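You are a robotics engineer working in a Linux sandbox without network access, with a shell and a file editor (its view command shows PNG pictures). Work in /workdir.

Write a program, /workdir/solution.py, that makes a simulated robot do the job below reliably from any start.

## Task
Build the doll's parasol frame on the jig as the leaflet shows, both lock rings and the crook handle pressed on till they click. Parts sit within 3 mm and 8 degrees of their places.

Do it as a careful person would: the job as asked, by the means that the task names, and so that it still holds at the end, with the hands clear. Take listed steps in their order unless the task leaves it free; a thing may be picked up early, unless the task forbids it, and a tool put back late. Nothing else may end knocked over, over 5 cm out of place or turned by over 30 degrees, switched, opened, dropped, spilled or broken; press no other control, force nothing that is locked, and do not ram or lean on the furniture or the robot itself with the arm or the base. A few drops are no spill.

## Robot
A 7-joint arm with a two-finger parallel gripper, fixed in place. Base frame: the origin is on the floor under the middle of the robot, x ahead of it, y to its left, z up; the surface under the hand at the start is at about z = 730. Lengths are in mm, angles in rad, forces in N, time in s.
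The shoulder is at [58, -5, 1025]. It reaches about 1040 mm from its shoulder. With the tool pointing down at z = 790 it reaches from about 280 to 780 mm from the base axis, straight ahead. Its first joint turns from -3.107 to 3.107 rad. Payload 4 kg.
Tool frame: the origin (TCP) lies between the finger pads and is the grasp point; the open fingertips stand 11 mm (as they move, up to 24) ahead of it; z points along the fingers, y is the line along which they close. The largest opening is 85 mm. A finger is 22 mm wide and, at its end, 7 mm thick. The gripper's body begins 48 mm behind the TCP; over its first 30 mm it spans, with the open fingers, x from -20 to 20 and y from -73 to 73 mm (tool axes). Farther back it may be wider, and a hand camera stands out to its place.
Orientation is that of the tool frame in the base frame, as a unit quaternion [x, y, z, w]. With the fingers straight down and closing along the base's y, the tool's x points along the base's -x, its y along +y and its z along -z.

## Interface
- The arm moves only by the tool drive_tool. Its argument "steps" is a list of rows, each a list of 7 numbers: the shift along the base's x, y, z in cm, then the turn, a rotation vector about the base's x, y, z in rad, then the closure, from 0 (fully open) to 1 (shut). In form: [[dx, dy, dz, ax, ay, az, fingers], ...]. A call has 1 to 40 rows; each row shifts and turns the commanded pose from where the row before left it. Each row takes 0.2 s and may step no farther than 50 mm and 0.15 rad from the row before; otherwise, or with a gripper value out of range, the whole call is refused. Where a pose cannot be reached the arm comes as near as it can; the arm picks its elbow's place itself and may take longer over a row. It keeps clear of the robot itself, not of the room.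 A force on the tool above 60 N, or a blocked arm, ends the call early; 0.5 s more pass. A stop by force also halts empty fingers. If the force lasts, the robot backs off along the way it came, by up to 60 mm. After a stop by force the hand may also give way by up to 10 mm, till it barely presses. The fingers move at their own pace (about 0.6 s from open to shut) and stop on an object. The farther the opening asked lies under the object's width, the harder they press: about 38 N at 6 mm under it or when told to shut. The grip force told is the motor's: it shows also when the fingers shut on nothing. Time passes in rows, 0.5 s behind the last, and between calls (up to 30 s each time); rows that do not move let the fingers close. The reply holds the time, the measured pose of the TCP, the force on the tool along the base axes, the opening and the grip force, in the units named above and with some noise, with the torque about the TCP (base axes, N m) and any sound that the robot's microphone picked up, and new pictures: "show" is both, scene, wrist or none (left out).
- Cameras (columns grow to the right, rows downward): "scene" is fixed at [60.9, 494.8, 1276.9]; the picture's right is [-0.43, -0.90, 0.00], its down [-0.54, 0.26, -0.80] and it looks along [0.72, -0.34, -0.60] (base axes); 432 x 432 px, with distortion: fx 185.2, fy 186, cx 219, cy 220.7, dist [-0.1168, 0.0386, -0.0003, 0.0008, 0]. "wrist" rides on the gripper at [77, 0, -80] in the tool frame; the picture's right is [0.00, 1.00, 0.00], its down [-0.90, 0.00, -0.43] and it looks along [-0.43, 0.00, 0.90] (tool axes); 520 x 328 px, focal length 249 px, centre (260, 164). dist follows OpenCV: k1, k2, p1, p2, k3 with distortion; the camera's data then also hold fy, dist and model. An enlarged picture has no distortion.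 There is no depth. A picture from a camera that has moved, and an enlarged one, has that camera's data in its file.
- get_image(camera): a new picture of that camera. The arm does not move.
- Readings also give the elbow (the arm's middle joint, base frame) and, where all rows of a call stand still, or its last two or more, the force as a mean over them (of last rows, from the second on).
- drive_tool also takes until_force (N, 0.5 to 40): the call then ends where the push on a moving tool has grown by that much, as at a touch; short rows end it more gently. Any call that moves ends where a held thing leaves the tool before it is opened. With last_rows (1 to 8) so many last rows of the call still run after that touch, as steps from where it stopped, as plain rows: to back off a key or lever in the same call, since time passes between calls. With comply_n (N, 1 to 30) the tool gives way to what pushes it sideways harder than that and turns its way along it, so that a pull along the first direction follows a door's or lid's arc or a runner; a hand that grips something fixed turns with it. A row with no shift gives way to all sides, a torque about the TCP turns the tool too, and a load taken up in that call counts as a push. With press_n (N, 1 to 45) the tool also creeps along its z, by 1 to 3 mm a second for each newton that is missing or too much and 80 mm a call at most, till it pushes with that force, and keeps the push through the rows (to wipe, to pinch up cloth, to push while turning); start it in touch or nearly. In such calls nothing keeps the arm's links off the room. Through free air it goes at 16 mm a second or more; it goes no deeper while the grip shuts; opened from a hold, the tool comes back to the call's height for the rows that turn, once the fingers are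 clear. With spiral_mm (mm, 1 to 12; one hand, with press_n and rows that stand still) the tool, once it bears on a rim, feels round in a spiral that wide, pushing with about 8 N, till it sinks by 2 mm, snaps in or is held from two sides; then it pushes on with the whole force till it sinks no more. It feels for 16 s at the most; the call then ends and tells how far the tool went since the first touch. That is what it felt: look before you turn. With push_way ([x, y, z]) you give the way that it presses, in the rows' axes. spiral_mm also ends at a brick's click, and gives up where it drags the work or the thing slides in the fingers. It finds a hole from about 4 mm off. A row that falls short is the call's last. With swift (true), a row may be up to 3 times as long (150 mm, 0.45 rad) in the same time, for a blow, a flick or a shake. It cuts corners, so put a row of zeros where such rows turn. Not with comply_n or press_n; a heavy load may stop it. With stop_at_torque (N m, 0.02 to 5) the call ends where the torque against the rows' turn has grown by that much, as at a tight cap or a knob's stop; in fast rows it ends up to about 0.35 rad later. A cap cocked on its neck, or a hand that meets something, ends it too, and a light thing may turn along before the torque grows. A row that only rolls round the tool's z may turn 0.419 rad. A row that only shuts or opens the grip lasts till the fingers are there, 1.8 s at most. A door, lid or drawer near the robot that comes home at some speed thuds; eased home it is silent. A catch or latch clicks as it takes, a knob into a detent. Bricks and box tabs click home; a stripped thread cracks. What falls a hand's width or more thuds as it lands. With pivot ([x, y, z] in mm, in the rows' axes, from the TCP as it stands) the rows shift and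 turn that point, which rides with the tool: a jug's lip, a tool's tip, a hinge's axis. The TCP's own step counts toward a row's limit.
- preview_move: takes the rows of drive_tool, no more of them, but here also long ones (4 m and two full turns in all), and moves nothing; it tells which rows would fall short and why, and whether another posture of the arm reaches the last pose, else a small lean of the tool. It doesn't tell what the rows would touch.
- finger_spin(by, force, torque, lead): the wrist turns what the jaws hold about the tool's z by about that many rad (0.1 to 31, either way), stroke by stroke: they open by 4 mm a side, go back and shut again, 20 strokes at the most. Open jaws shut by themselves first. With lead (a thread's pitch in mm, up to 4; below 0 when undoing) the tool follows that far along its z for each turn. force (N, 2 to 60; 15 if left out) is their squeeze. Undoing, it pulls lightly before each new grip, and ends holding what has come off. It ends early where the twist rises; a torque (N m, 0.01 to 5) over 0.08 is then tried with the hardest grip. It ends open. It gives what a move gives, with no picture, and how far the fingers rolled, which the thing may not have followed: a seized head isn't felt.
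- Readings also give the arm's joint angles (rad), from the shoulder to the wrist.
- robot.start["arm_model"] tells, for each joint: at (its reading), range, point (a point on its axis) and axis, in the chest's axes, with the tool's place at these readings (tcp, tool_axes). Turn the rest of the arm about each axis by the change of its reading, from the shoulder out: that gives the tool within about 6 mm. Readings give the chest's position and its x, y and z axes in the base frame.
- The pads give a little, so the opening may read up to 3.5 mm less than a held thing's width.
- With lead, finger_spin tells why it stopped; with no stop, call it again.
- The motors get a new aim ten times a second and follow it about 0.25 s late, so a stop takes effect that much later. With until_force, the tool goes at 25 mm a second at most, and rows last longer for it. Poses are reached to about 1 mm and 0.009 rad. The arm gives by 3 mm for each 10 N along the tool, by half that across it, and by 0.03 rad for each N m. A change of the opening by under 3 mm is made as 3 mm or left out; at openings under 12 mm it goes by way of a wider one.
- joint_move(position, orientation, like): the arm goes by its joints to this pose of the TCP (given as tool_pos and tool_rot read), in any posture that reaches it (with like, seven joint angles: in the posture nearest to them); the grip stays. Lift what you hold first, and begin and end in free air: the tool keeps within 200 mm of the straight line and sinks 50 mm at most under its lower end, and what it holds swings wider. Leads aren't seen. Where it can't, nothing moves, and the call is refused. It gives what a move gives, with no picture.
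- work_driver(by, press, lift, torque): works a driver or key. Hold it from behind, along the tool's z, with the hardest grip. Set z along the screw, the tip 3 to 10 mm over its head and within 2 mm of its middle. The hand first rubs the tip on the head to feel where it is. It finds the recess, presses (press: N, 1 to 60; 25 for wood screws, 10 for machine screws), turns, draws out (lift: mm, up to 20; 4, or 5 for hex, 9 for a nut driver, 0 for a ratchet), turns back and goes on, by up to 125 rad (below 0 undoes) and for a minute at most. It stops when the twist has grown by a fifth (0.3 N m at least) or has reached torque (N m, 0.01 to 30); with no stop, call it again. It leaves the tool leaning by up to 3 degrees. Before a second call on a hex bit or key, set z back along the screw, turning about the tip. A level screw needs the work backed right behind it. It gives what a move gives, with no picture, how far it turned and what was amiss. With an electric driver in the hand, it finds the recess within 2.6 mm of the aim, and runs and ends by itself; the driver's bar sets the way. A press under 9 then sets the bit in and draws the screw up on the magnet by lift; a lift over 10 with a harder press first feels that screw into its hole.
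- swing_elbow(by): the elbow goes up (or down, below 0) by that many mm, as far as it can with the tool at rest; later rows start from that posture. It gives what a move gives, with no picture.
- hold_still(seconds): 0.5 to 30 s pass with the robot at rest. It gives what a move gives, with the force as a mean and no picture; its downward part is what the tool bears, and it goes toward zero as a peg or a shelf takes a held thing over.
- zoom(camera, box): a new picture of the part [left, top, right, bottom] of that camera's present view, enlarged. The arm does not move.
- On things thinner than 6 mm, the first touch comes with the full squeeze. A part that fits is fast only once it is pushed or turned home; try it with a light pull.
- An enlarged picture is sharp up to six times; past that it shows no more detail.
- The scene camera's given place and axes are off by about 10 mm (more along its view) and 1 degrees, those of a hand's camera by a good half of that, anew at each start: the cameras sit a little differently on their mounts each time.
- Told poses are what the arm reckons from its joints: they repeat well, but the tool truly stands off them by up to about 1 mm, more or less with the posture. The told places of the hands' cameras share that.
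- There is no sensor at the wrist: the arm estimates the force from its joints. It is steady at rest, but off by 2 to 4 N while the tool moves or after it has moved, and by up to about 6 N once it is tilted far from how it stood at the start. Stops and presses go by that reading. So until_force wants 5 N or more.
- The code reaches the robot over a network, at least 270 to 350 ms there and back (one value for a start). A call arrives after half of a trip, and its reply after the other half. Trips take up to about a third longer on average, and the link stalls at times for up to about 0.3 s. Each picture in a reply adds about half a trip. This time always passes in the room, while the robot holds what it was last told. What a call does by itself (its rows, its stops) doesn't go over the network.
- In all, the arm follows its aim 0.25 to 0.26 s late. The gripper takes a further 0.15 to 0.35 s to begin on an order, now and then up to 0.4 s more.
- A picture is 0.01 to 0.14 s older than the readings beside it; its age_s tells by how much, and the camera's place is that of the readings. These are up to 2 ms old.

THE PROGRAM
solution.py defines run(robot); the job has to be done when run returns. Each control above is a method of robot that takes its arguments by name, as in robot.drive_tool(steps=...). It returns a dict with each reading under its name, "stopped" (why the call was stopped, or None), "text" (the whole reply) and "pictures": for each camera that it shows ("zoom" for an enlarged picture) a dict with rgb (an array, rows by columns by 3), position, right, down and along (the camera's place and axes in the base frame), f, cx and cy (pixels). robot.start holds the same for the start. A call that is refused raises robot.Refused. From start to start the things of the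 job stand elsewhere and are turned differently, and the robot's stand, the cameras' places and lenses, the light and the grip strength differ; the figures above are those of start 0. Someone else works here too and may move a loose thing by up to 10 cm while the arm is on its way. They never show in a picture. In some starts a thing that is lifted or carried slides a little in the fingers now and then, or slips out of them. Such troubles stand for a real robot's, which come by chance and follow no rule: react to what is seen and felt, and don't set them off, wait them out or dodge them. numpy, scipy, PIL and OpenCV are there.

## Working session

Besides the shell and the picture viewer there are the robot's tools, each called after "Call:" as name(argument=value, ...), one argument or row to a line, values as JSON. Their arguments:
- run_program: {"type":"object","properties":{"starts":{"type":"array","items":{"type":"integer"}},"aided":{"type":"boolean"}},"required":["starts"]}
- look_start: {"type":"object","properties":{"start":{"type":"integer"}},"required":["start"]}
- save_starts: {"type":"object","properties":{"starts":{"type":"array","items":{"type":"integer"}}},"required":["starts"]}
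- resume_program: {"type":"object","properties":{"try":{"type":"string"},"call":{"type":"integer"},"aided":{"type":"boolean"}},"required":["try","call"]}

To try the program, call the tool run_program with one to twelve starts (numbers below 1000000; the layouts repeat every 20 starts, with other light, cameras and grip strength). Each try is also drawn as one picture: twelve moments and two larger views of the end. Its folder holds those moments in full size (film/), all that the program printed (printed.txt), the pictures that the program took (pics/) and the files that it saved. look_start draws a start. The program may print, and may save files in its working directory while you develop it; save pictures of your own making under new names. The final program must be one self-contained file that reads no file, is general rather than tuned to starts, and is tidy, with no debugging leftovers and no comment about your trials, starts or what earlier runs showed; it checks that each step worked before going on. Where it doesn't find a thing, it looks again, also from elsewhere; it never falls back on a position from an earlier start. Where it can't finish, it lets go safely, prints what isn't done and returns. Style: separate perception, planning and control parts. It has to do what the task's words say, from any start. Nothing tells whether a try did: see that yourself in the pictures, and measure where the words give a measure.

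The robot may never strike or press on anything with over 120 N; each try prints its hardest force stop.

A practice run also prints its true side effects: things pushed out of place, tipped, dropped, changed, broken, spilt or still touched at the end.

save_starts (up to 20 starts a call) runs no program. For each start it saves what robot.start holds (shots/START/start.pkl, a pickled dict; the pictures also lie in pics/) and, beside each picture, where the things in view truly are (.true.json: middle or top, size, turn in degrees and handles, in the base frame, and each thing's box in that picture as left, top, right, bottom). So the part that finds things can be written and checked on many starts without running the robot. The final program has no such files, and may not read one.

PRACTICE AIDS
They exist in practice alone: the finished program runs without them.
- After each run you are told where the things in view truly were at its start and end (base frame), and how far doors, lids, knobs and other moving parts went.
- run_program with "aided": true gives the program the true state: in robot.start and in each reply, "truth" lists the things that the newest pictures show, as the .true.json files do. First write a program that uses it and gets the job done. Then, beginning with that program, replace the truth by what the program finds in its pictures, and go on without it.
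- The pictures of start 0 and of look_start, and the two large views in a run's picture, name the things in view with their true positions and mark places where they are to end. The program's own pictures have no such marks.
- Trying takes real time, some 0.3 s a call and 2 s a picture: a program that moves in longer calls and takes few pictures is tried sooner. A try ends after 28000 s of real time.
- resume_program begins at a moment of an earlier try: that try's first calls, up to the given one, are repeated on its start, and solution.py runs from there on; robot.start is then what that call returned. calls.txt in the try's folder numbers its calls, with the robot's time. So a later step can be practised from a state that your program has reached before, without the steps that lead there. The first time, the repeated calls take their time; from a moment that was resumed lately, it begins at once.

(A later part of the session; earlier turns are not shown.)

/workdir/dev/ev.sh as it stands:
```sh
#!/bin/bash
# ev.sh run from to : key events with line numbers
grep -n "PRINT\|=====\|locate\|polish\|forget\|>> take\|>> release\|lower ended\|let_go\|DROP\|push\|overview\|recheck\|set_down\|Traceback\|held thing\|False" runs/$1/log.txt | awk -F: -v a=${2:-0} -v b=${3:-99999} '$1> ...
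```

```bash
cd /workdir; W=170 dev/ev.sh 029_start18; grep -n "heard\|press ended\|turn_over" runs/029_start18/log.txt | cut -c1-160
```

```text
1:= 7 lock ring
16:take lock ring at [500 -375 734] up [0 0 1] w 50.0 at [8 0 24] z [-0.69 0 -0.72] cost 2.5 waycost 0.4
31:<< lower ended 0.0 False
38:<< press ended 0.0 False
41:set_down 
44:PRINT the arm stopped on its way: stopped in row 40: the force on the tool passed its limit at 73 N (the readings are from after the stop); the commanded pose is now t
46:forget lock ring [9 0 21]
48:let_go 
67:fit14 locate lock ring none mid [508.61 -383.07 755.13] up [1 0 0.06] | 0.30/0.29/0 0.30/0.29/10 0.30/0.29/9 0.29/0.28/10 0.29/0.28/8 0.29/0.28/14
73:fit15 locate lock ring none mid [486.47 -141.32 856.11] up [0.97 0 0.26] | 0.41/0.40/0 0.30/0.26/30 0.24/0.23/18 0.23/0.20/32 0.22/0.20/10 0.21/0.17/36
74:overview 
88:fit16 locate lock ring none mid [606.16 171.27 797.96] up [1 0 0.04] | 0.42/0.18/0 0.41/0.15/38 0.38/0.14/39 0.38/0.11/49 0.37/0.10/50 0.36/0.11/45
89:= 7 lock ring
101:recheck 
107:fit23 polish rib none mid [600.68 43.45 766.88] up [0 -0.18 -0.98] moved 192 | 0.15/0.14 rival 0.13/5 0.12/7
108:forget rib [602 82 778]
110:recheck 
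116:fit26 polish rib none mid [712.47 108.51 775.82] up [0.03 0.44 0.9 ] moved 191 | 0.13/0.12 rival 0.11/9 0.10/19
117:forget rib [678 127 778]
119:recheck 
125:fit29 polish rib none mid [657.18 197.27 775.81] up [0.02 0.98 0.18] moved 32 | 0.10/0.09 rival 0.10/14 0.10/21
126:forget rib [678 215 778]
128:recheck 
135:fit32 polish rib none mid [603.36 228.4 760.96] up [-0.09 0.44 -0.89] moved 185 | 0.12/0.11 rival 0.11/7 0.11/28
136:forget rib [602 259 778]
138:recheck 
144:fit35 polish rib none mid [492.89 234.85 770.25] up [-0.04 0.72 -0.69] moved 44 | 0.11/0.10 rival 0.10/5 0.09/22
145:forget rib [525 215 778]
147:recheck 
153:fit38 polish rib none mid [491.55 111.82 766.15] up [-0.08 0.62 -0.78] moved 45 | 0.10/0.09 rival 0.10/6 0.10/25
154:forget rib [525 127 778]
156:PRINT a rib is out of its place
172:fit42 polish rib none mid [598.33 109.37 768.5 ] up [0.02 -0.25 -0.97] moved 180 | 0.12/0.11 rival 0.12/25 0.12/26
188:fit45 locate lock ring FOUND mid [619.12 148.71 743.74] up [0.38 0.17 0.91] | 0.66/0.49/0* 0.65/0.48/4 0.65/0.47/4 0.62/0.44/30 0.42/0.24/11 0.24/0.20/70
191:fit46 polish lock ring none mid [621.05 150.16 743.55] up [0.36 0.21 0.91] moved 3 | 0.56/0.39 rival 0.53/3 0.49/11
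197:fit47 locate lock ring none mid [637.87 22.6 760.52] up [1 0 -0.02] | 0.28/0.27/0 0.26/0.25/10 0.26/0.25/21 0.23/0.21/10 0.19/0.18/19 0.19/0.18/3
203:fit48 locate rib FOUND mid [538.68 -30.67 739.53] up [0 -0.89 0.46] | 0.69/0.54/23 0.68/0.55/15 0.63/0.50/0* 0.61/0.46/2 0.61/0.47/9 0.59/0.46/14
206:fit49 polish rib none mid [562.25 -31.37 738.52] up [0 -0.92 -0.39] moved 25 | 0.72/0.53 rival 0.72/6 0.71/6
212:fit50 locate rib none mid [465.95 368.64 803.7 ] up [-0.82 -0.42 0.39] | 0.20/0.16/0 0.19/0.13/24 0.17/0.13/14 0.16/0.15/15 0.16/0.13/27 0.15/0.14/10
219:fit51 locate rib none mid [553.07 -54.2 787.73] up [-0.76 -0.46 -0.47] | 0.31/0.16/0 0.31/0.17/9 0.31/0.17/9 0.31/0.17/6 0.28/0.15/20 0.26/0.13/21
226:fit52 locate rib none mid [474.74 373.36 794.06] up [-0.8 -0.49 0.36] | 0.20/0.17/0 0.19/0.13/14 0.18/0.17/12 0.17/0.13/21 0.15/0.15/12 0.15/0.12/20
232:fit53 locate rib FOUND mid [538.04 -32.32 739.29] up [0 0.84 -0.54] | 0.68/0.59/10 0.67/0.58/23 0.65/0.52/0* 0.64/0.53/9 0.63/0.52/23 0.58/0.49/9
235:fit54 polish rib none mid [568.82 -32.26 739.21] up [0 -0.85 -0.53] moved 183 | 0.67/0.49 rival 0.66/6 0.65/6
241:fit55 locate rib none mid [475.71 373.87 795.58] up [-0.81 -0.11 0.57] | 0.20/0.14/0 0.19/0.11/23 0.18/0.12/14 0.16/0.15/9 0.16/0.12/18 0.16/0.13/19
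248:fit56 locate rib FOUND mid [535.82 -31.03 740.13] up [0 -0.88 0.48] | 0.69/0.58/15 0.68/0.55/23 0.66/0.52/12 0.65/0.51/0* 0.64/0.51/0 0.61/0.51/15
251:fit57 polish rib none mid [556.36 -28.39 739.01] up [0 -0.2 -0.98] moved 25 | 0.66/0.55 rival 0.65/14 0.64/14
257:fit58 locate rib none mid [479.03 376.27 796.85] up [-0.83 0.15 0.53] | 0.23/0.16/0 0.23/0.14/6 0.22/0.11/19 0.21/0.16/11 0.20/0.12/20 0.20/0.12/20
264:fit59 locate rib FOUND mid [542.65 -30.43 739.54] up [0 -0.9 0.44] | 0.73/0.57/14 0.72/0.57/14 0.64/0.40/9 0.64/0.47/11 0.63/0.48/0* 0.63/0.47/23
267:fit60 polish rib none mid [561.19 -33.14 739.61] up [-0.05 -0.88 0.48] moved 20 | 0.58/0.39 rival 0.57/11 0.55/18
273:fit61 locate rib none mid [470.9 368.32 798.04] up [-0.85 0.25 0.47] | 0.23/0.14/0 0.22/0.11/17 0.19/0.14/8 0.19/0.15/14 0.17/0.10/17 0.15/0.13/9
279:fit62 locate rib FOUND mid [542.52 -30.98 740.17] up [0 -0.88 0.47] | 0.68/0.56/17 0.65/0.53/24 0.65/0.53/0* 0.65/0.55/15 0.64/0.53/24 0.64/0.52/1
282:fit63 polish rib none mid [553.83 -26.77 739.91] up [0 0.56 -0.83] moved 22 | 0.72/0.59 rival 0.60/20 0.59/22
288:fit64 locate rib none mid [474.71 376.16 796.64] up [0.83 0.44 0.34] | 0.24/0.15/0 0.22/0.14/1 0.22/0.15/4 0.22/0.15/12 0.22/0.18/16 0.21/0.15/10
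289:overview 
307:fit65 locate lock ring FOUND mid [584.44 153.28 744.98] up [0.19 0.02 0.98] | 0.78/0.61/0* 0.66/0.48/28 0.61/0.43/21 0.42/0.25/31 0.18/0.16/51 0.17/0.00/8
310:fit66 polish lock ring FOUND mid [583.9 153.28 745.15] up [0.21 0.01 0.98] moved 1 | 0.81/0.63 rival 0.17/9 0.17/9
317:fit67 locate rib none mid [660.72 597.5 775.99] up [-0.62 -0.24 -0.75] | 0.21/0.12/0 0.19/0.10/25 0.19/0.11/4 0.18/0.08/19 0.18/0.09/22 0.17/0.09/22
325:fit68 locate rib none mid [662.75 595.72 776.28] up [0.62 0.36 -0.7 ] | 0.20/0.11/0 0.19/0.10/1 0.17/0.08/10 0.17/0.08/5 0.17/0.09/10 0.17/0.07/5
333:fit69 locate rib none mid [662.17 596.85 776.68] up [0.62 0.28 -0.73] | 0.20/0.11/0 0.18/0.09/5 0.18/0.09/6 0.18/0.09/15 0.17/0.07/23 0.17/0.08/7
341:fit70 locate rib none mid [663.86 598.54 776.91] up [-0.63 -0.35 -0.7 ] | 0.25/0.15/0 0.22/0.13/25 0.20/0.11/25 0.19/0.10/11 0.18/0.10/25 0.17/0.09/7
349:fit71 locate rib none mid [664.33 597.32 776.03] up [0.62 0.29 -0.73] | 0.23/0.14/0 0.21/0.11/3 0.19/0.09/6 0.18/0.10/11 0.17/0.07/22 0.16/0.08/8
357:fit72 locate rib none mid [662.98 598.82 776.42] up [0.62 0.38 -0.69] | 0.20/0.12/0 0.19/0.10/9 0.18/0.10/22 0.17/0.08/15 0.17/0.09/13 0.17/0.08/9
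365:fit73 locate rib none mid [664.61 595.9 776.28] up [0.62 0.37 -0.7 ] | 0.22/0.12/0 0.20/0.11/1 0.19/0.10/10 0.18/0.09/5 0.17/0.10/8 0.16/0.07/7
373:fit74 locate rib none mid [662.94 591.27 779.3 ] up [-0.64 0.69 -0.35] | 0.20/0.12/0 0.20/0.11/17 0.19/0.10/18 0.18/0.10/18 0.18/0.10/21 0.17/0.08/10
381:fit75 locate rib none mid [663.31 596.63 775.94] up [0.61 0.29 -0.73] | 0.21/0.12/0 0.20/0.11/2 0.18/0.10/9 0.18/0.09/6 0.17/0.08/22 0.17/0.09/14
389:fit76 locate rib none mid [660.87 596.43 777.47] up [0.64 0.26 -0.73] | 0.20/0.11/0 0.19/0.09/10 0.19/0.09/21 0.18/0.09/6 0.17/0.09/17 0.17/0.08/5
397:fit77 locate rib none mid [661.1 597.39 775.82] up [0.61 0.27 -0.74] | 0.20/0.11/0 0.19/0.11/3 0.19/0.09/4 0.18/0.08/17 0.17/0.08/11 0.16/0.08/11
405:fit78 locate rib none mid [662.05 596.63 776.62] up [0.62 0.27 -0.73] | 0.20/0.11/0 0.19/0.10/5 0.19/0.11/12 0.19/0.11/5 0.18/0.08/21 0.18/0.08/21
406:= 1 rib
408:PRINT no rib is to be seen
423:fit82 polish rib none mid [598.79 109.5 769.77] up [0.04 -0.22 -0.97] moved 180 | 0.13/0.12 rival 0.13/24 0.13/24
440:fit87 locate rib none mid [554.63 -76.6 802.37] up [0.95 -0.14 -0.27] | 0.42/0.22/0 0.38/0.19/15 0.35/0.23/2 0.35/0.18/11 0.33/0.18/15 0.31/0.15/21
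446:fit88 locate rib FOUND mid [532.22 4.62 794.02] up [-0.05 0.51 0.86] | 0.71/0.63/0* 0.61/0.55/2 0.54/0.49/4 0.51/0.50/20 0.38/0.37/24 0.37/0.36/17
449:fit89 polish rib none mid [556 4.67 794.28] up [-0.03 0.51 0.86] moved 24 | 0.47/0.42 rival 0.46/155 0.46/5
455:fit90 locate rib none mid [559.17 -71.19 788.56] up [0.73 0.68 0.06] | 0.31/0.18/0 0.31/0.18/8 0.29/0.20/4 0.28/0.17/17 0.28/0.16/5 0.27/0.13/24
461:fit91 locate rib FOUND mid [541.04 -30.81 739.47] up [-0.01 -0.88 0.47] | 0.71/0.55/0* 0.70/0.54/23 0.70/0.51/11 0.66/0.49/16 0.64/0.47/23 0.62/0.40/8
464:fit92 polish rib none mid [548.98 -26.78 739.94] up [-0.01 0.6 -0.8 ] moved 20 | 0.64/0.52 rival 0.64/22 0.63/24
470:fit93 locate rib none mid [555.69 -67.36 789.17] up [-0.78 -0.44 -0.45] | 0.32/0.18/0 0.32/0.18/5 0.31/0.18/11 0.31/0.17/6 0.30/0.17/21 0.30/0.17/13
476:fit94 locate rib none mid [558.22 -71.3 788.2 ] up [0.73 0.68 0 ] | 0.34/0.19/0 0.33/0.19/1 0.31/0.18/5 0.30/0.19/8 0.30/0.15/21 0.28/0.13/11
482:fit95 locate rib none mid [556.28 -51.31 790.86] up [-0.78 -0.62 -0.07] | 0.33/0.19/0 0.31/0.16/25 0.30/0.16/7 0.30/0.17/19 0.29/0.14/14 0.28/0.14/11
488:fit96 locate rib FOUND mid [542.59 -30.76 739.52] up [0 -0.89 0.45] | 0.66/0.57/0* 0.66/0.58/14 0.61/0.49/23 0.58/0.40/8 0.55/0.42/23 0.50/0.42/11
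491:fit97 polish rib none mid [564.64 -26.79 739.69] up [0 0.47 0.88] moved 27 | 0.60/0.47 rival 0.59/16 0.59/16
497:fit98 locate rib none mid [537.62 -10.22 768.88] up [-0.06 0.5 -0.86] | 0.43/0.37/0 0.43/0.37/22 0.41/0.35/4 0.41/0.36/3 0.40/0.34/3 0.37/0.31/23
503:fit99 locate rib FOUND mid [541.61 -32.62 738.98] up [0.01 0.95 -0.31] | 0.66/0.46/0* 0.66/0.51/8 0.58/0.44/24 0.58/0.44/8 0.57/0.46/11 0.55/0.42/7
506:fit100 polish rib none mid [555.14 -27.63 738.27] up [-0.01 -0.04 -1 ] moved 166 | 0.62/0.49 rival 0.59/17 0.58/19
512:fit101 locate rib none mid [556.65 -54.7 787.2 ] up [-0.73 -0.69 0.01] | 0.33/0.18/0 0.31/0.18/13 0.30/0.18/7 0.28/0.14/25 0.28/0.13/5 0.26/0.14/10
518:fit102 locate rib none mid [554.54 -76.17 802.33] up [0.95 -0.15 -0.27] | 0.41/0.22/0 0.39/0.19/11 0.36/0.17/11 0.35/0.16/19 0.33/0.15/14 0.31/0.23/23
519:overview 
534:fit103 locate rib none mid [578.14 -157.25 794.27] up [-0.8 0.04 0.6 ] | 0.34/0.20/0 0.34/0.20/7 0.34/0.19/9 0.33/0.19/27 0.32/0.18/27 0.32/0.18/7
540:fit104 locate rib FOUND mid [542.53 -354.73 741.25] up [0.04 0.9 0.44] | 0.74/0.52/18 0.70/0.49/0* 0.70/0.49/24 0.69/0.48/155 0.59/0.39/155 0.58/0.39/153
543:fit105 polish rib FOUND mid [533.35 -358.18 743.36] up [0 -0.91 0.42] moved 162 | 0.86/0.63 rival 0.75/19 0.74/5
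550:fit106 locate rib none mid [566.64 -161.54 784.3 ] up [0.65 0.42 0.63] | 0.32/0.14/0 0.31/0.13/4 0.30/0.17/155 0.29/0.14/18 0.28/0.15/155 0.25/0.10/155
556:fit107 locate rib FOUND mid [515.88 -389.61 738.03] up [0 0.01 -1 ] | 1.18/0.90/0 1.18/0.91/0 1.18/0.91/0* 1.13/0.86/154 0.98/0.76/24 0.96/0.71/13
560:fit108 polish rib FOUND mid [515.92 -389.58 738.05] up [0 0.01 -1 ] moved 0 | 1.18/0.89 rival 1.11/154 1.11/154
566:fit109 locate rib none mid [595.96 -145.24 782.84] up [-0.65 0.61 -0.46] | 0.29/0.17/0 0.28/0.18/20 0.27/0.17/20 0.26/0.18/19 0.26/0.12/17 0.26/0.14/8
572:fit110 locate rib none mid [618.23 195.09 781.71] up [0.62 -0.6 0.51] | 0.13/0.11/0 0.12/0.11/5 0.11/0.10/22 0.11/0.10/22 0.10/0.09/24 0.10/0.09/10
578:fit111 locate rib none mid [558.96 -136.02 792.73] up [0.77 -0.45 0.44] | 0.36/0.19/0 0.35/0.19/29 0.34/0.17/11 0.33/0.16/10 0.32/0.16/20 0.31/0.15/5
584:fit112 locate rib none mid [583.35 -149.41 785.79] up [0.67 0.49 0.56] | 0.26/0.14/0 0.26/0.13/17 0.24/0.15/4 0.24/0.13/153 0.20/0.16/4 0.20/0.13/6
593:fit113 locate rib none mid [618.29 193.96 781.57] up [-0.6 0.76 0.25] | 0.14/0.12/0 0.13/0.11/3 0.12/0.11/22 0.11/0.10/19 0.11/0.10/24 0.11/0.09/14
600:fit114 locate rib none mid [559.23 -145.92 788.88] up [-0.77 0.44 -0.45] | 0.38/0.22/0 0.36/0.21/20 0.36/0.21/6 0.36/0.21/17 0.36/0.20/8 0.33/0.18/7
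606:fit115 locate rib none mid [595.59 -147.52 787.41] up [-0.66 -0.64 0.38] | 0.30/0.17/0 0.27/0.16/3 0.26/0.15/5 0.23/0.09/18 0.23/0.15/20 0.21/0.13/12
613:fit116 locate rib none mid [629.29 195.79 780.48] up [0.6 0.73 0.32] | 0.12/0.10/0 0.12/0.10/8 0.11/0.10/4 0.11/0.10/12 0.10/0.09/21 0.09/0.08/9
619:fit117 locate rib none mid [543.16 -92.15 786.61] up [-0.74 0.44 -0.51] | 0.24/0.11/0 0.23/0.10/11 0.23/0.09/6 0.22/0.10/14 0.22/0.10/21 0.21/0.10/21
625:fit118 locate rib none mid [587.66 -145.89 784.09] up [-0.66 0.61 0.45] | 0.24/0.12/0 0.24/0.13/21 0.24/0.14/15 0.24/0.15/16 0.23/0.13/7 0.23/0.14/6
635:fit119 locate rib none mid [620.09 193.59 783.39] up [-0.64 0.57 0.51] | 0.13/0.12/0 0.12/0.11/26 0.11/0.09/14 0.10/0.09/16 0.10/0.09/13 0.09/0.08/25
642:fit120 locate rib none mid [560.54 -153.92 787.08] up [0.75 -0.42 -0.51] | 0.44/0.28/0 0.40/0.25/1 0.40/0.23/17 0.39/0.24/15 0.39/0.23/9 0.39/0.23/8
643:= 1 rib
644:take rib at [533 -358 743] up [0 -0.91 0.42] w 8.6 at [131 -23 5] z [0.37 0.91 -0.2 ] cost 5.1 askew waycost 0.9
648:recheck 
655:fit122 polish rib FOUND mid [545.96 -347.86 744.35] up [-0.04 0 1 ] moved 24 | 0.88/0.63 rival 0.77/22 0.75/5
656:forget rib [531 -361 741]
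658:PRINT the rib has shifted
678:fit129 locate rib FOUND mid [498.87 -460.94 735.66] up [-0.02 0.99 0.11] | 0.86/0.64/0* 0.86/0.64/0 0.86/0.64/0 0.83/0.60/24 0.83/0.60/24 0.83/0.60/24
681:fit130 polish rib FOUND mid [511.1 -471.41 735.18] up [-0.02 0.99 0.1 ] moved 16 | 1.10/0.82 rival 1.09/154 1.09/154
687:fit131 locate rib none mid [467.5 -408.97 798.9 ] up [0.86 -0.31 0.4 ] | 0.45/0.29/0 0.40/0.24/25 0.39/0.23/24 0.39/0.23/154 0.39/0.22/26 0.37/0.22/154
694:fit132 locate rib none mid [633.4 -166.92 797.74] up [-0.9 -0.01 -0.43] | 0.35/0.25/0 0.32/0.20/11 0.31/0.20/9 0.31/0.19/12 0.29/0.20/13 0.29/0.18/25
700:fit133 locate rib none mid [464.86 -416.82 799.15] up [-0.87 0.32 0.39] | 0.42/0.28/0 0.42/0.28/1 0.41/0.28/24 0.39/0.23/153 0.38/0.22/16 0.36/0.20/17
707:fit134 locate rib none mid [614.56 -169.59 799 ] up [0.88 -0.46 0.15] | 0.38/0.24/0 0.37/0.23/3 0.37/0.23/24 0.36/0.18/22 0.34/0.20/26 0.32/0.18/7
713:fit135 locate rib none mid [461.42 -411.82 795.72] up [-0.86 -0.31 -0.4 ] | 0.42/0.24/0 0.39/0.24/154 0.39/0.21/11 0.38/0.23/153 0.38/0.23/153 0.36/0.22/20
719:fit136 locate rib none mid [634.44 -165.31 796.61] up [-0.89 0.03 -0.46] | 0.29/0.19/0 0.26/0.17/10 0.25/0.17/22 0.25/0.17/19 0.23/0.16/23 0.23/0.15/24
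720:overview 
736:fit137 locate rib none mid [447.24 -387.48 797.1 ] up [-0.87 -0.42 -0.25] | 0.36/0.20/0 0.35/0.19/16 0.35/0.19/24 0.34/0.18/14 0.34/0.19/25 0.33/0.17/22
743:fit138 locate rib FOUND mid [524.64 -356.37 740.9 ] up [0.03 0.19 0.98] | 0.74/0.48/0* 0.71/0.51/18 0.66/0.47/153 0.66/0.46/16 0.65/0.39/3 0.65/0.44/16
746:fit139 polish rib FOUND mid [544.21 -345.93 741.84] up [0 0.01 1 ] moved 175 | 0.79/0.55 rival 0.75/175 0.74/175
752:fit140 locate rib none mid [445.33 -386.66 799.87] up [-0.89 -0.42 0.19] | 0.34/0.18/0 0.34/0.18/153 0.33/0.19/14 0.33/0.18/153 0.33/0.17/21 0.32/0.17/11
758:fit141 locate rib none mid [483.21 -386.8 790.09] up [0.8 -0.3 -0.53] | 0.40/0.23/0 0.39/0.23/3 0.38/0.22/7 0.37/0.21/26 0.36/0.20/153 0.36/0.19/9
764:fit142 locate rib none mid [593.32 -153.65 792.79] up [0.8 0.6 0.06] | 0.29/0.15/0 0.29/0.14/10 0.29/0.14/16 0.28/0.14/17 0.28/0.13/18 0.27/0.12/24
771:fit143 locate rib none mid [492.18 -69.66 763.68] up [0.42 0.7 -0.57] | 0.23/0.11/0 0.23/0.11/24 0.22/0.10/4 0.21/0.09/23 0.20/0.10/17 0.20/0.08/22
778:fit144 locate rib none mid [456.11 -388.1 799.39] up [0.87 0.22 0.44] | 0.34/0.19/0 0.33/0.19/27 0.33/0.18/11 0.32/0.17/19 0.32/0.17/26 0.31/0.16/21
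784:fit145 locate rib none mid [495.01 -383.06 796.03] up [0.85 -0.52 -0.06] | 0.39/0.20/0 0.38/0.19/12 0.37/0.18/21 0.37/0.18/13 0.35/0.17/154 0.35/0.17/154
790:fit146 locate rib none mid [621.12 -173.05 788.89] up [-0.75 -0.64 -0.12] | 0.30/0.13/0 0.29/0.12/5 0.29/0.12/8 0.27/0.10/21 0.27/0.10/12 0.26/0.13/26
796:fit147 locate rib none mid [471.92 -78.99 785.51] up [-0.75 0.07 -0.66] | 0.27/0.14/0 0.26/0.12/16 0.26/0.11/20 0.26/0.11/17 0.24/0.13/23 0.19/0.13/18
797:= 1 rib
798:take rib at [516 -390 738] up [0 0.01 -1 ] w 5.0 at [39 0 -23] z [0.21 0 0.98] cost 1.8 waycost 0.5
806:set_down 
814:<< lower ended -1.9 False
815:release at [672 -407 746] up [0 0.71 -0.71] tool z [0.69 0.21 -0.69]
819:forget rib [675 -335 743]
827:fit150 locate rib FOUND mid [671.64 -334.36 735.2 ] up [-0.02 0.99 0.12] | 1.22/0.92/0 1.22/0.92/0 1.22/0.92/0 1.22/0.92/0* 1.16/0.87/154 1.16/0.87/154
830:fit151 polish rib FOUND mid [671.46 -334.42 735.31] up [-0.02 1 0.09] moved 0 | 1.17/0.88 rival 1.11/154 1.11/154
831:take rib at [511 -471 735] up [-0.02 0.99 0.1 ] w 8.2 at [136 24 3] z [0.21 -0.97 -0.1 ] cost 5.4 askew waycost 0.6
839:set_down 
847:<< lower ended 0.7 False
848:release at [667 -152 747] up [0 0.64 0.77] tool z [0.68 0.2 -0.7 ]
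852:forget rib [669 -80 750]
861:fit154 locate rib FOUND mid [665.22 -81.27 749.62] up [0 0 1] | 1.17/0.91/0* 1.09/0.85/154 1.08/0.85/154 1.05/0.78/24 0.94/0.73/154 0.90/0.67/13
864:fit155 polish rib FOUND mid [665.13 -81.26 749.68] up [0 0 1] moved 0 | 1.14/0.85 rival 1.06/154 1.06/154
865:take rib at [665 -81 750] up [0 0 1] w 5.0 at [145 0 18] z [-0.14 0 -0.99] cost 1.2 waycost 0.6
880:<< lower ended 0.4 False
881:release at [602 155 774] up [-0.01 0 1 ] tool z [0 0.15 -0.99]
38:<< press ended 0.0 False
40:>> turn_over 
42:  #22 608.8s drive_tool40 up58  pos [ 511.1 -378.9  852.7] F [ 2.8 -0.6  5.2] w 35.1 stopped in row 40: the force on the tool passed its limit at 73 N (the r
47:  #23 610.6s drive_tool5 up30  pos [ 510.9 -377.7  879.6] F [ 1.7 -0.2 -1.3] w 5.1  heard: thud, thud, thud | stops so far: 1, the hardest at 73 N
50:  #25 619.3s drive_tool23 up-4 {'until_force': 8.0} pos [ 499.9 -374.3  764.4] F [ 0.9 -1.5  0.7] w 4.8 stopped in row 23: the force on the tool changed by a
```

```bash
cd /workdir && ls runs | tail -20 && wc -l src/*.py && cat src/60_job.py
```

```text
025_start11
025_start4
025_start5
025_start6
025_start8
025_start9
026_start12
026_start13
026_start14
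026_start16
026_start18
026_start19
027_start0
027_start10
027_start12
027_start18
027_start3
027_start7
028_start18
029_start18
   280 src/00_geometry.py
   398 src/10_models.py
   246 src/20_fitting.py
   329 src/30_finding.py
   311 src/40_motion.py
   271 src/45_handling.py
   116 src/50_arm.py
   252 src/55_scout.py
   413 src/60_job.py
  2616 total


# ======================================================================================
# Control: taking and placing parts
# ======================================================================================

LOCAL_SLACK = (0.5, 0.5, 0.3, 0, 0, 0)
TOUCH, LIGHT_TOUCH = 8.0, 5.0
ARM_STIFFNESS = 1.8
REST_HEIGHT = 25.0
TOPPLING = 103 * DEG
DITHER = ((0, 0), (0, 0), (-1, 0), (1, 0), (0, 1), (0, -1))


class Handler(Scout):
    """Takes parts, measures how they sit in the hand, and sets them down."""

    def __init__(self, arm):
        super().__init__(arm)
        self.grip, self.dithers = None, iter(())

    def lose(self, part, reason):
        """Forgets where the part is."""
        self.forget(part)
        return Setback(f"the {part.kind.name} {reason}")

    def check_hold(self):
        if self.held and self.arm.opening < max(self.grip.width - 4, 0.5 * self.grip.width):
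            raise self.lose(self.held, "slipped out of the fingers")

    def take(self, part, way):
        """Grips the part and gets it out from where it lies."""
        arm, grip = self.arm, way.grip
        arm.ask_opening(grip.opening)
        self.travel(way.path)
        part.pose = way.pose
        if not follow_up(part, arm.picture(apply(part.pose, part.shape.corners), 8), self.things()):
            raise self.lose(part, "isn't where it was")
        if apart(part.kind, part.pose, way.pose) > 4.5:
            self.recheck(part)
            raise Setback(f"the {part.kind.name} has shifted")
        hover, tool = approach(raised(part.pose @ grip.pose, -grip.sink))
        arm.move(hover, 10)
        if arm.drive(along([hover, tool], 5)[1:] + [tool], until_force=TOUCH) and gap(arm.pose, tool)[0] > 2 + 2 * grip.sink:
            self.withdraw()
            raise self.lose(part, "or something near it was in the fingers' way")
        arm.set_opening(0)
        grip = min(filter(None, (grip, grip.settled)), key=lambda option: abs(option.width - arm.opening))
        if abs(arm.opening - grip.width + 0.3) > 1.1 + 0.04 * grip.width:
            arm.set_opening(way.grip.opening)
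            self.withdraw()
            raise self.lose(part, "doesn't sit in the fingers as it should")
        part.pose, part.in_hand = inverse(grip.pose), True
        self.grip, self.dithers = grip, iter(DITHER)
        for pose in shifted(arm.aim, way.exit)[1:]:
            arm.move(pose, 10)

    def drag(self, part):
        """Drags a part that can't be gripped to where there is more room, and sees how it lies there."""
        arm, way = self.arm, plan_drag(part, self.things(part), self.arm.joints, self.chart)
        if way is None:
            raise self.lose(part, "lies where it can't be gripped")
        hover, start, end = way.path
        arm.ask_opening(0)
        self.travel(way.path)
        arm.drive(along([hover, raised(start, -3)], 4)[1:], until_force=LIGHT_TOUCH)
        arm.drive(along([arm.aim, end @ inverse(start) @ arm.aim], 4), press_n=LIGHT_TOUCH, push_way=[0, 0, -1], until_force=2 * TOUCH)
        arm.aim = arm.pose
        self.withdraw()
        part.pose = way.pose
        self.find_again(part, "isn't where it was dragged to")

    def find_again(self, part, reason):
        setback = self.lose(part, reason)
        if not self.identify(part.kind, apply(part.pose, part.kind.marks)):
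            raise setback

    def sight(self, marks=()):
        """Measures how the part sits in the hand. Returns the jig as the same picture shows it."""
        part = self.held
        view = self.arm.picture(np.vstack([apply(self.arm.aim @ part.pose, part.shape.corners), *marks]), 4)
        part.pose = inverse(self.grip.pose)
        part.pose = follow_in_hand(part, view, self.things(), self.grip.width)
        self.grip = replace(self.grip, pose=inverse(part.pose))
        jig = Body(JIG.shape, self.jig.pose, LOCAL_SLACK)
        fit([view], [part, jig], self.things(self.jig), 1.2 * view.scale_at(view.tool[:3, 3]))
        return jig

    def way_down(self, poses, height):
        """How to lower the held part, as it now sits in the hand, into one of the poses."""
        grip = Grip(inverse(self.held.pose), self.grip.width, 0, self.grip.play)
        return way_to_leave(poses, height, grip, Obstacles(self.things()), self.arm.joints)

    def lower(self, tool, tight=(), past=2.0):
        """Goes straight down past a tool pose until it feels a touch. Returns how high above the pose it ended."""
        heights = [self.arm.aim[2, 3] - tool[2, 3]]
        self.arm.move(raised(tool, heights[0]), 10)
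        self.check_hold()
        while heights[-1] > -past:
            slow = any(-2 < heights[-1] - level < 6 for level in (*tight, 0))
            heights.append(max(heights[-1] - (1.3 if slow else 5), -past))
        self.arm.drive([raised(tool, height) for height in heights[1:]], until_force=TOUCH)
        self.check_hold()
        return self.arm.pose[2, 3] - tool[2, 3]

    def release(self, tool, pose):
        """Opens the fingers at this tool pose, where the part has the given pose, and draws them off."""
        part = self.held
        self.arm.drive(along([self.arm.aim, tool], 5)[1:] + [tool])
        self.arm.set_opening(self.grip.opening)
        part.pose, part.in_hand = pose, False

    def withdraw(self):
        self.arm.move(approach(self.arm.aim)[0], 15)

    def resting_places(self, part):
        for poses, suits in resting_places(part.kind, self.chart, self.fixtures, self.things(part)):
            yield part.kind.with_twins(poses), suits

    def set_down(self, preferred=()):
        """Sets the held part down, in one of the preferred poses or where else it can be taken anew, and sees how it lies."""
        part = self.held
        for poses in itertools.chain([preferred], (poses for poses, _ in self.resting_places(part))):
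            way = self.way_down(poses, REST_HEIGHT)
            if way:
                break
        else:
            self.let_go()
            raise Setback(f"the {part.kind.name} had no good place to rest")
        self.travel(way.path)
        self.sight()
        tool = way.pose @ inverse(part.pose)
        self.release(raised(tool, max(self.lower(tool), 0)), way.pose)
        self.withdraw()
        if min(tilt_of(way.pose @ twin) for twin in part.kind.twins) > 5 * DEG:
            self.find_again(part, "isn't where it was set down")

    def rest_anew(self, pickup, places):
        """Moves a part to the first of these sets of resting places that it can be taken to, if there is one."""
        for poses, suits in places:
            way = pickup.way_to(poses, REST_HEIGHT, suits)
            if way:
                self.take(pickup.part, way)
                self.set_down(poses)
                return True
        return False

    def turn_over(self):
        """Lays the held ring down, then stands it on its edge, leaning so far that it falls on its other face."""
        ring = self.held
        self.set_down()
        others, leaning = self.things(ring), RING.resting(turn_y(-TOPPLING))
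        places = [([place @ leaning for place in places], None) for places in free_places(self.chart, others, 3 * RING.radius)]
        self.rest_anew(Pickup(ring, others, self.arm.joints), places)

    def let_go(self):
        """Lays whatever the fingers hold on the bare table."""
        arm = self.arm
        places = next(iter(free_places(self.chart, self.things(), 50)), None)
        if places is None:
            raise Setback("there is no room on the table")
        tools = [raised(place, 28) @ tool_axes(0) for place in places]
        tool = min(tools, key=lambda tool: easiest_posture(tool, arm.joints)[0])
        self.travel([raised(tool, 90), tool])
        arm.drive(along([arm.aim, tool], 4)[1:], until_force=TOUCH)
        arm.set_opening(arm.opening + 15)
        self.last_seen = arm.pose[:3, 3]
        if self.held:
            self.forget(self.held)
        self.withdraw()


# ======================================================================================
# The job
# ======================================================================================

ATTEMPTS = 8


@dataclass(eq=False)
class Step:
    """A part's place on the jig: how high above it the part is lined up, at which heights its way down
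    gets tight, whether it must be pressed home till it clicks, and along how many ribs it may point."""
    kind: Kind
    place: np.ndarray
    height: float
    tight: tuple = ()
    clicks: bool = False
    directions: int = 1

    @property
    def leeway(self):
        """How far above its place the part may stop and yet get there, by a press or by its own weight."""
        return 4.5 if self.clicks or isinstance(self.kind, Rod) else 2.5


def on_stick(kind, z, tight, gap_above=7.0, **manner):
    return Step(kind, shift(z=z), STICK_TOP + gap_above - z, tuple(level - z for level in tight), **manner)


def spokes(kind, z, slope):
    return [Step(kind, turn_z(k * SIXTH) @ shift(PIN_RADIUS, 0, z) @ turn_y(slope), 22.0, (7,)) for k in range(6)]


LEAFLET_STEPS = [
    on_stick(NOTCH, 34, (200, 170)),
    *spokes(RIB, 44.5, 0.3 * DEG),
    on_stick(RING, 48.5, (58,), clicks=True),
    on_stick(SLEEVE, 58, (200, 170)),
    on_stick(RUNNER, 80, (200, 170)),
    *spokes(STRETCHER, 90.5, 28 * DEG),
    on_stick(RING, 94.5, (124,), clicks=True),
    on_stick(CUP, 160, (190,)),
    on_stick(COLLAR, 173, (200,), gap_above=14),
    on_stick(CROOK, 184, (200,), gap_above=20, clicks=True, directions=6),
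]


class Builder(Handler):
    """Works through the leaflet's steps."""

    @property
    def left(self):
        return [step for step in LEAFLET_STEPS if step not in self.done]

    def loose(self, kind):
        """The parts of a kind that are still to be placed; first those that have strayed, as they may be in the way."""
        parts = [part for part in self.parts if part.kind is kind and part not in self.done.values()]
        return sorted(parts, key=lambda part: (not part.stray, norm(part.middle[:2] - SHOULDER[:2])))

    def goals(self, step):
        """The poses in which a part fills the step's place, that of the leaflet first. A rod's pin follows its hub's slot."""
        goal = self.jig.pose @ step.place
        if isinstance(step.kind, Rod):
            hub = next(part for part in self.done.values() if part.kind is (NOTCH if step.kind is RIB else RUNNER))
            aside = PIN_RADIUS * wrap(yaw_of(hub.pose) - yaw_of(goal), SIXTH)
            goal = goal @ shift(y=aside) @ turn_z(-aside / (118 if step.kind is RIB else 84))
        return [goal @ turn_z(k * SIXTH) @ twin for k in range(step.directions) for twin in step.kind.twins]

    def fetch(self, step):
        """Takes a part for the step with a grip that lets it be put in its place, by way of other grips if need be."""
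        for _ in range(5):
            parts = self.loose(step.kind)
            if not parts:
                raise Setback(f"no {step.kind.name} is to be seen")
            for part, play in itertools.product(parts, (12, 6)):
                pickup = Pickup(part, self.things(part), self.arm.joints, play)
                way = pickup.way_to(self.goals(step), step.height, lambda grip: grip.settled is None)
                if way:
                    return self.take(part, way)
                if self.rest_anew(pickup, self.resting_places(part)):
                    break
            else:
                self.drag(parts[0])
        raise Setback(f"no good grip on the {step.kind.name} was found")

    def put(self, step):
        """Lines the held part up over its place and seats it there."""
        part, tracked = self.held, False
        marks = circle(140, 40, 6) if isinstance(step.kind, Rod) else circle(6, STICK_TOP - 12, 4)
        for dither in self.dithers:
            goals = self.goals(step)
            way = self.way_down(goals[:len(part.kind.twins)], step.height) or self.way_down(goals, step.height)
            if way is None:
                break
            self.travel(way.path)
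            jig = self.sight([apply(self.jig.pose, marks)])
            offset = jig.pose @ inverse(self.jig.pose)
            tool = offset @ way.pose @ shift(*dither) @ inverse(part.pose)
            off, askew = gap(tool, way.path[1])
            if tracked or (jig.score > FIXTURE_SCORE and gap(jig.pose, self.jig.pose)[0] < 1.7):
                if off > 4 or askew > 3 * DEG:
                    continue
                if self.seat(step, tool, way.pose):
                    return self.check_place(step, offset)
                self.back_out(step, tool)
            if not tracked:
                self.track_jig()
                tracked = True
        self.set_down()
        raise Setback(f"the {part.kind.name} wouldn't go into its place")

    def seat(self, step, tool, pose):
        """Lowers the held part into its place, presses it home if it has to click, and lets it go there."""
        part = self.held
        above = self.lower(tool, step.tight)
        if above > step.leeway or (step.clicks and not self.press(tool)):
            return False
        self.release(tool if step.clicks else raised(tool, max(above - 0.5, 0)), pose)
        self.done[step], self.arm.clicked = part, False
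        self.withdraw()
        return True

    def back_out(self, step, tool):
        """Lifts a part that hasn't been seated. A lock ring looks the same either way up, but catches only one way."""
        upside_down = step.kind is RING and self.arm.pose[2, 3] < tool[2, 3] + 1.8
        self.arm.move(raised(tool, step.height), 10)
        if upside_down:
            self.turn_over()
            raise Setback("the lock ring went home without a click")

    def press(self, tool):
        """Pushes down, harder each time, until there has been a click."""
        arm = self.arm
        for force in (27, 34, 40):
            arm.drive([raised(tool, -depth) for depth in np.arange(1, force / ARM_STIFFNESS + 3, 1.5)], until_force=force)
            arm.drive(along([arm.aim, tool], 5)[1:] + [tool])
            if arm.clicked:
                return True
        self.check_hold()
        return False

    def check_place(self, step, offset):
        part = self.done[step]
        there, pose = self.shows([self.arm.picture(apply(part.pose, part.shape.corners))], part, offset @ part.pose)
        if not (there or step.clicks or self.recheck(part)):
            raise Setback(f"the {part.kind.name} didn't stay in its place")
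        if there and part.kind.turns > 1:
            part.pose = part.pose @ turn_z(wrap(yaw_of(pose) - yaw_of(part.pose)))

    def finish_in_place(self, step):
        """Sees whether parts have got to their places already, and presses a lock ring home that lies over its own."""
        if not step.clicks:
            for other, part in itertools.product(self.left, self.loose(step.kind)):
                if other.kind is step.kind and apart(part.kind, part.pose, self.goals(other)[0]) < 3:
                    self.done[other] = part
        elif step.kind is RING:
            goals = self.goals(step)
            for part in [part for part in self.loose(RING) if apart(RING, part.pose, goals[0]) < 12]:
                way = Pickup(part, self.things(part), self.arm.joints).way_to([part.pose @ twin for twin in RING.twins], 0)
                if way:
                    self.take(part, replace(way, exit=()))
                    pose = min(goals, key=lambda goal: gap(goal, way.pose)[1])
                    self.seat(step, pose @ way.grip.pose, pose)

    def inspect(self):
        """Makes sure that the rods which a lock ring is about to hold are all in their places."""
        step = self.left[0]
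        self.review(self.track_jig())
        if self.left[0] is not step:
            raise Setback(f"a {self.left[0].kind.name} is out of its place")

    def advance(self):
        """Does the first step that isn't done."""
        if not self.left:
            return
        step = self.left[0]
        if not self.held and step.kind is RING:
            self.inspect()
        if not self.held:
            self.finish_in_place(step)
        if step not in self.done:
            if not self.held:
                self.fetch(step)
            self.put(step)

    def look_in_place(self):
        """Sees whether a missing rod has fallen into the place that it was meant for."""
        for step in self.left[:1]:
            if isinstance(step.kind, Rod) and step.kind in self.missing():
                self.admit(self.examine(Part(step.kind.shape, self.goals(step)[0], kind=step.kind), True))

    def recover(self):
        """Gets clear after a setback, and finds what has gone missing."""
        arm = self.arm
        with contextlib.suppress(Setback):
            self.check_hold()
        if arm.aim[2, 3] < TABLE_Z + 300:
            arm.move(raised(arm.aim, 30), 10)
        if self.parts and not self.held:
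            if arm.asked_opening == 0 and arm.opening > 1.5:
                self.let_go()
            if self.last_seen is not None and norm((self.last_seen - self.jig.pose[:3, 3])[:2]) < 220:
                self.track_jig()
                self.look_in_place()
            self.find_missing(self.last_seen)

    def persist(self, action):
        """Does something; after a setback, recovers and tries it again."""
        for attempt in range(ATTEMPTS):
            try:
                if attempt:
                    self.recover()
                return action()
            except Setback as setback:
                reason = setback
                print(f"Setback: {reason}")
        raise Impasse(reason)

    def build(self):
        self.persist(self.survey)
        for _ in range(2 * len(LEAFLET_STEPS)):
            self.persist(self.advance)

    def stand_clear(self):
        """Empties the hand and takes it away from all things."""
        with contextlib.suppress(Setback):
            self.check_hold()
        with contextlib.suppress(Setback):
            if self.held:
                self.let_go()
        with contextlib.suppress(Setback):
            self.arm.move(raised(self.arm.aim, 60))


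def run(robot):
    builder = Builder(Arm(robot))
    try:
        builder.build()
    except Exception as reason:
        print(f"Stopped: {reason}")
    builder.stand_clear()
    print("Not done: " + ", ".join(step.kind.name for step in builder.left) if builder.left else "The frame is built.")
```

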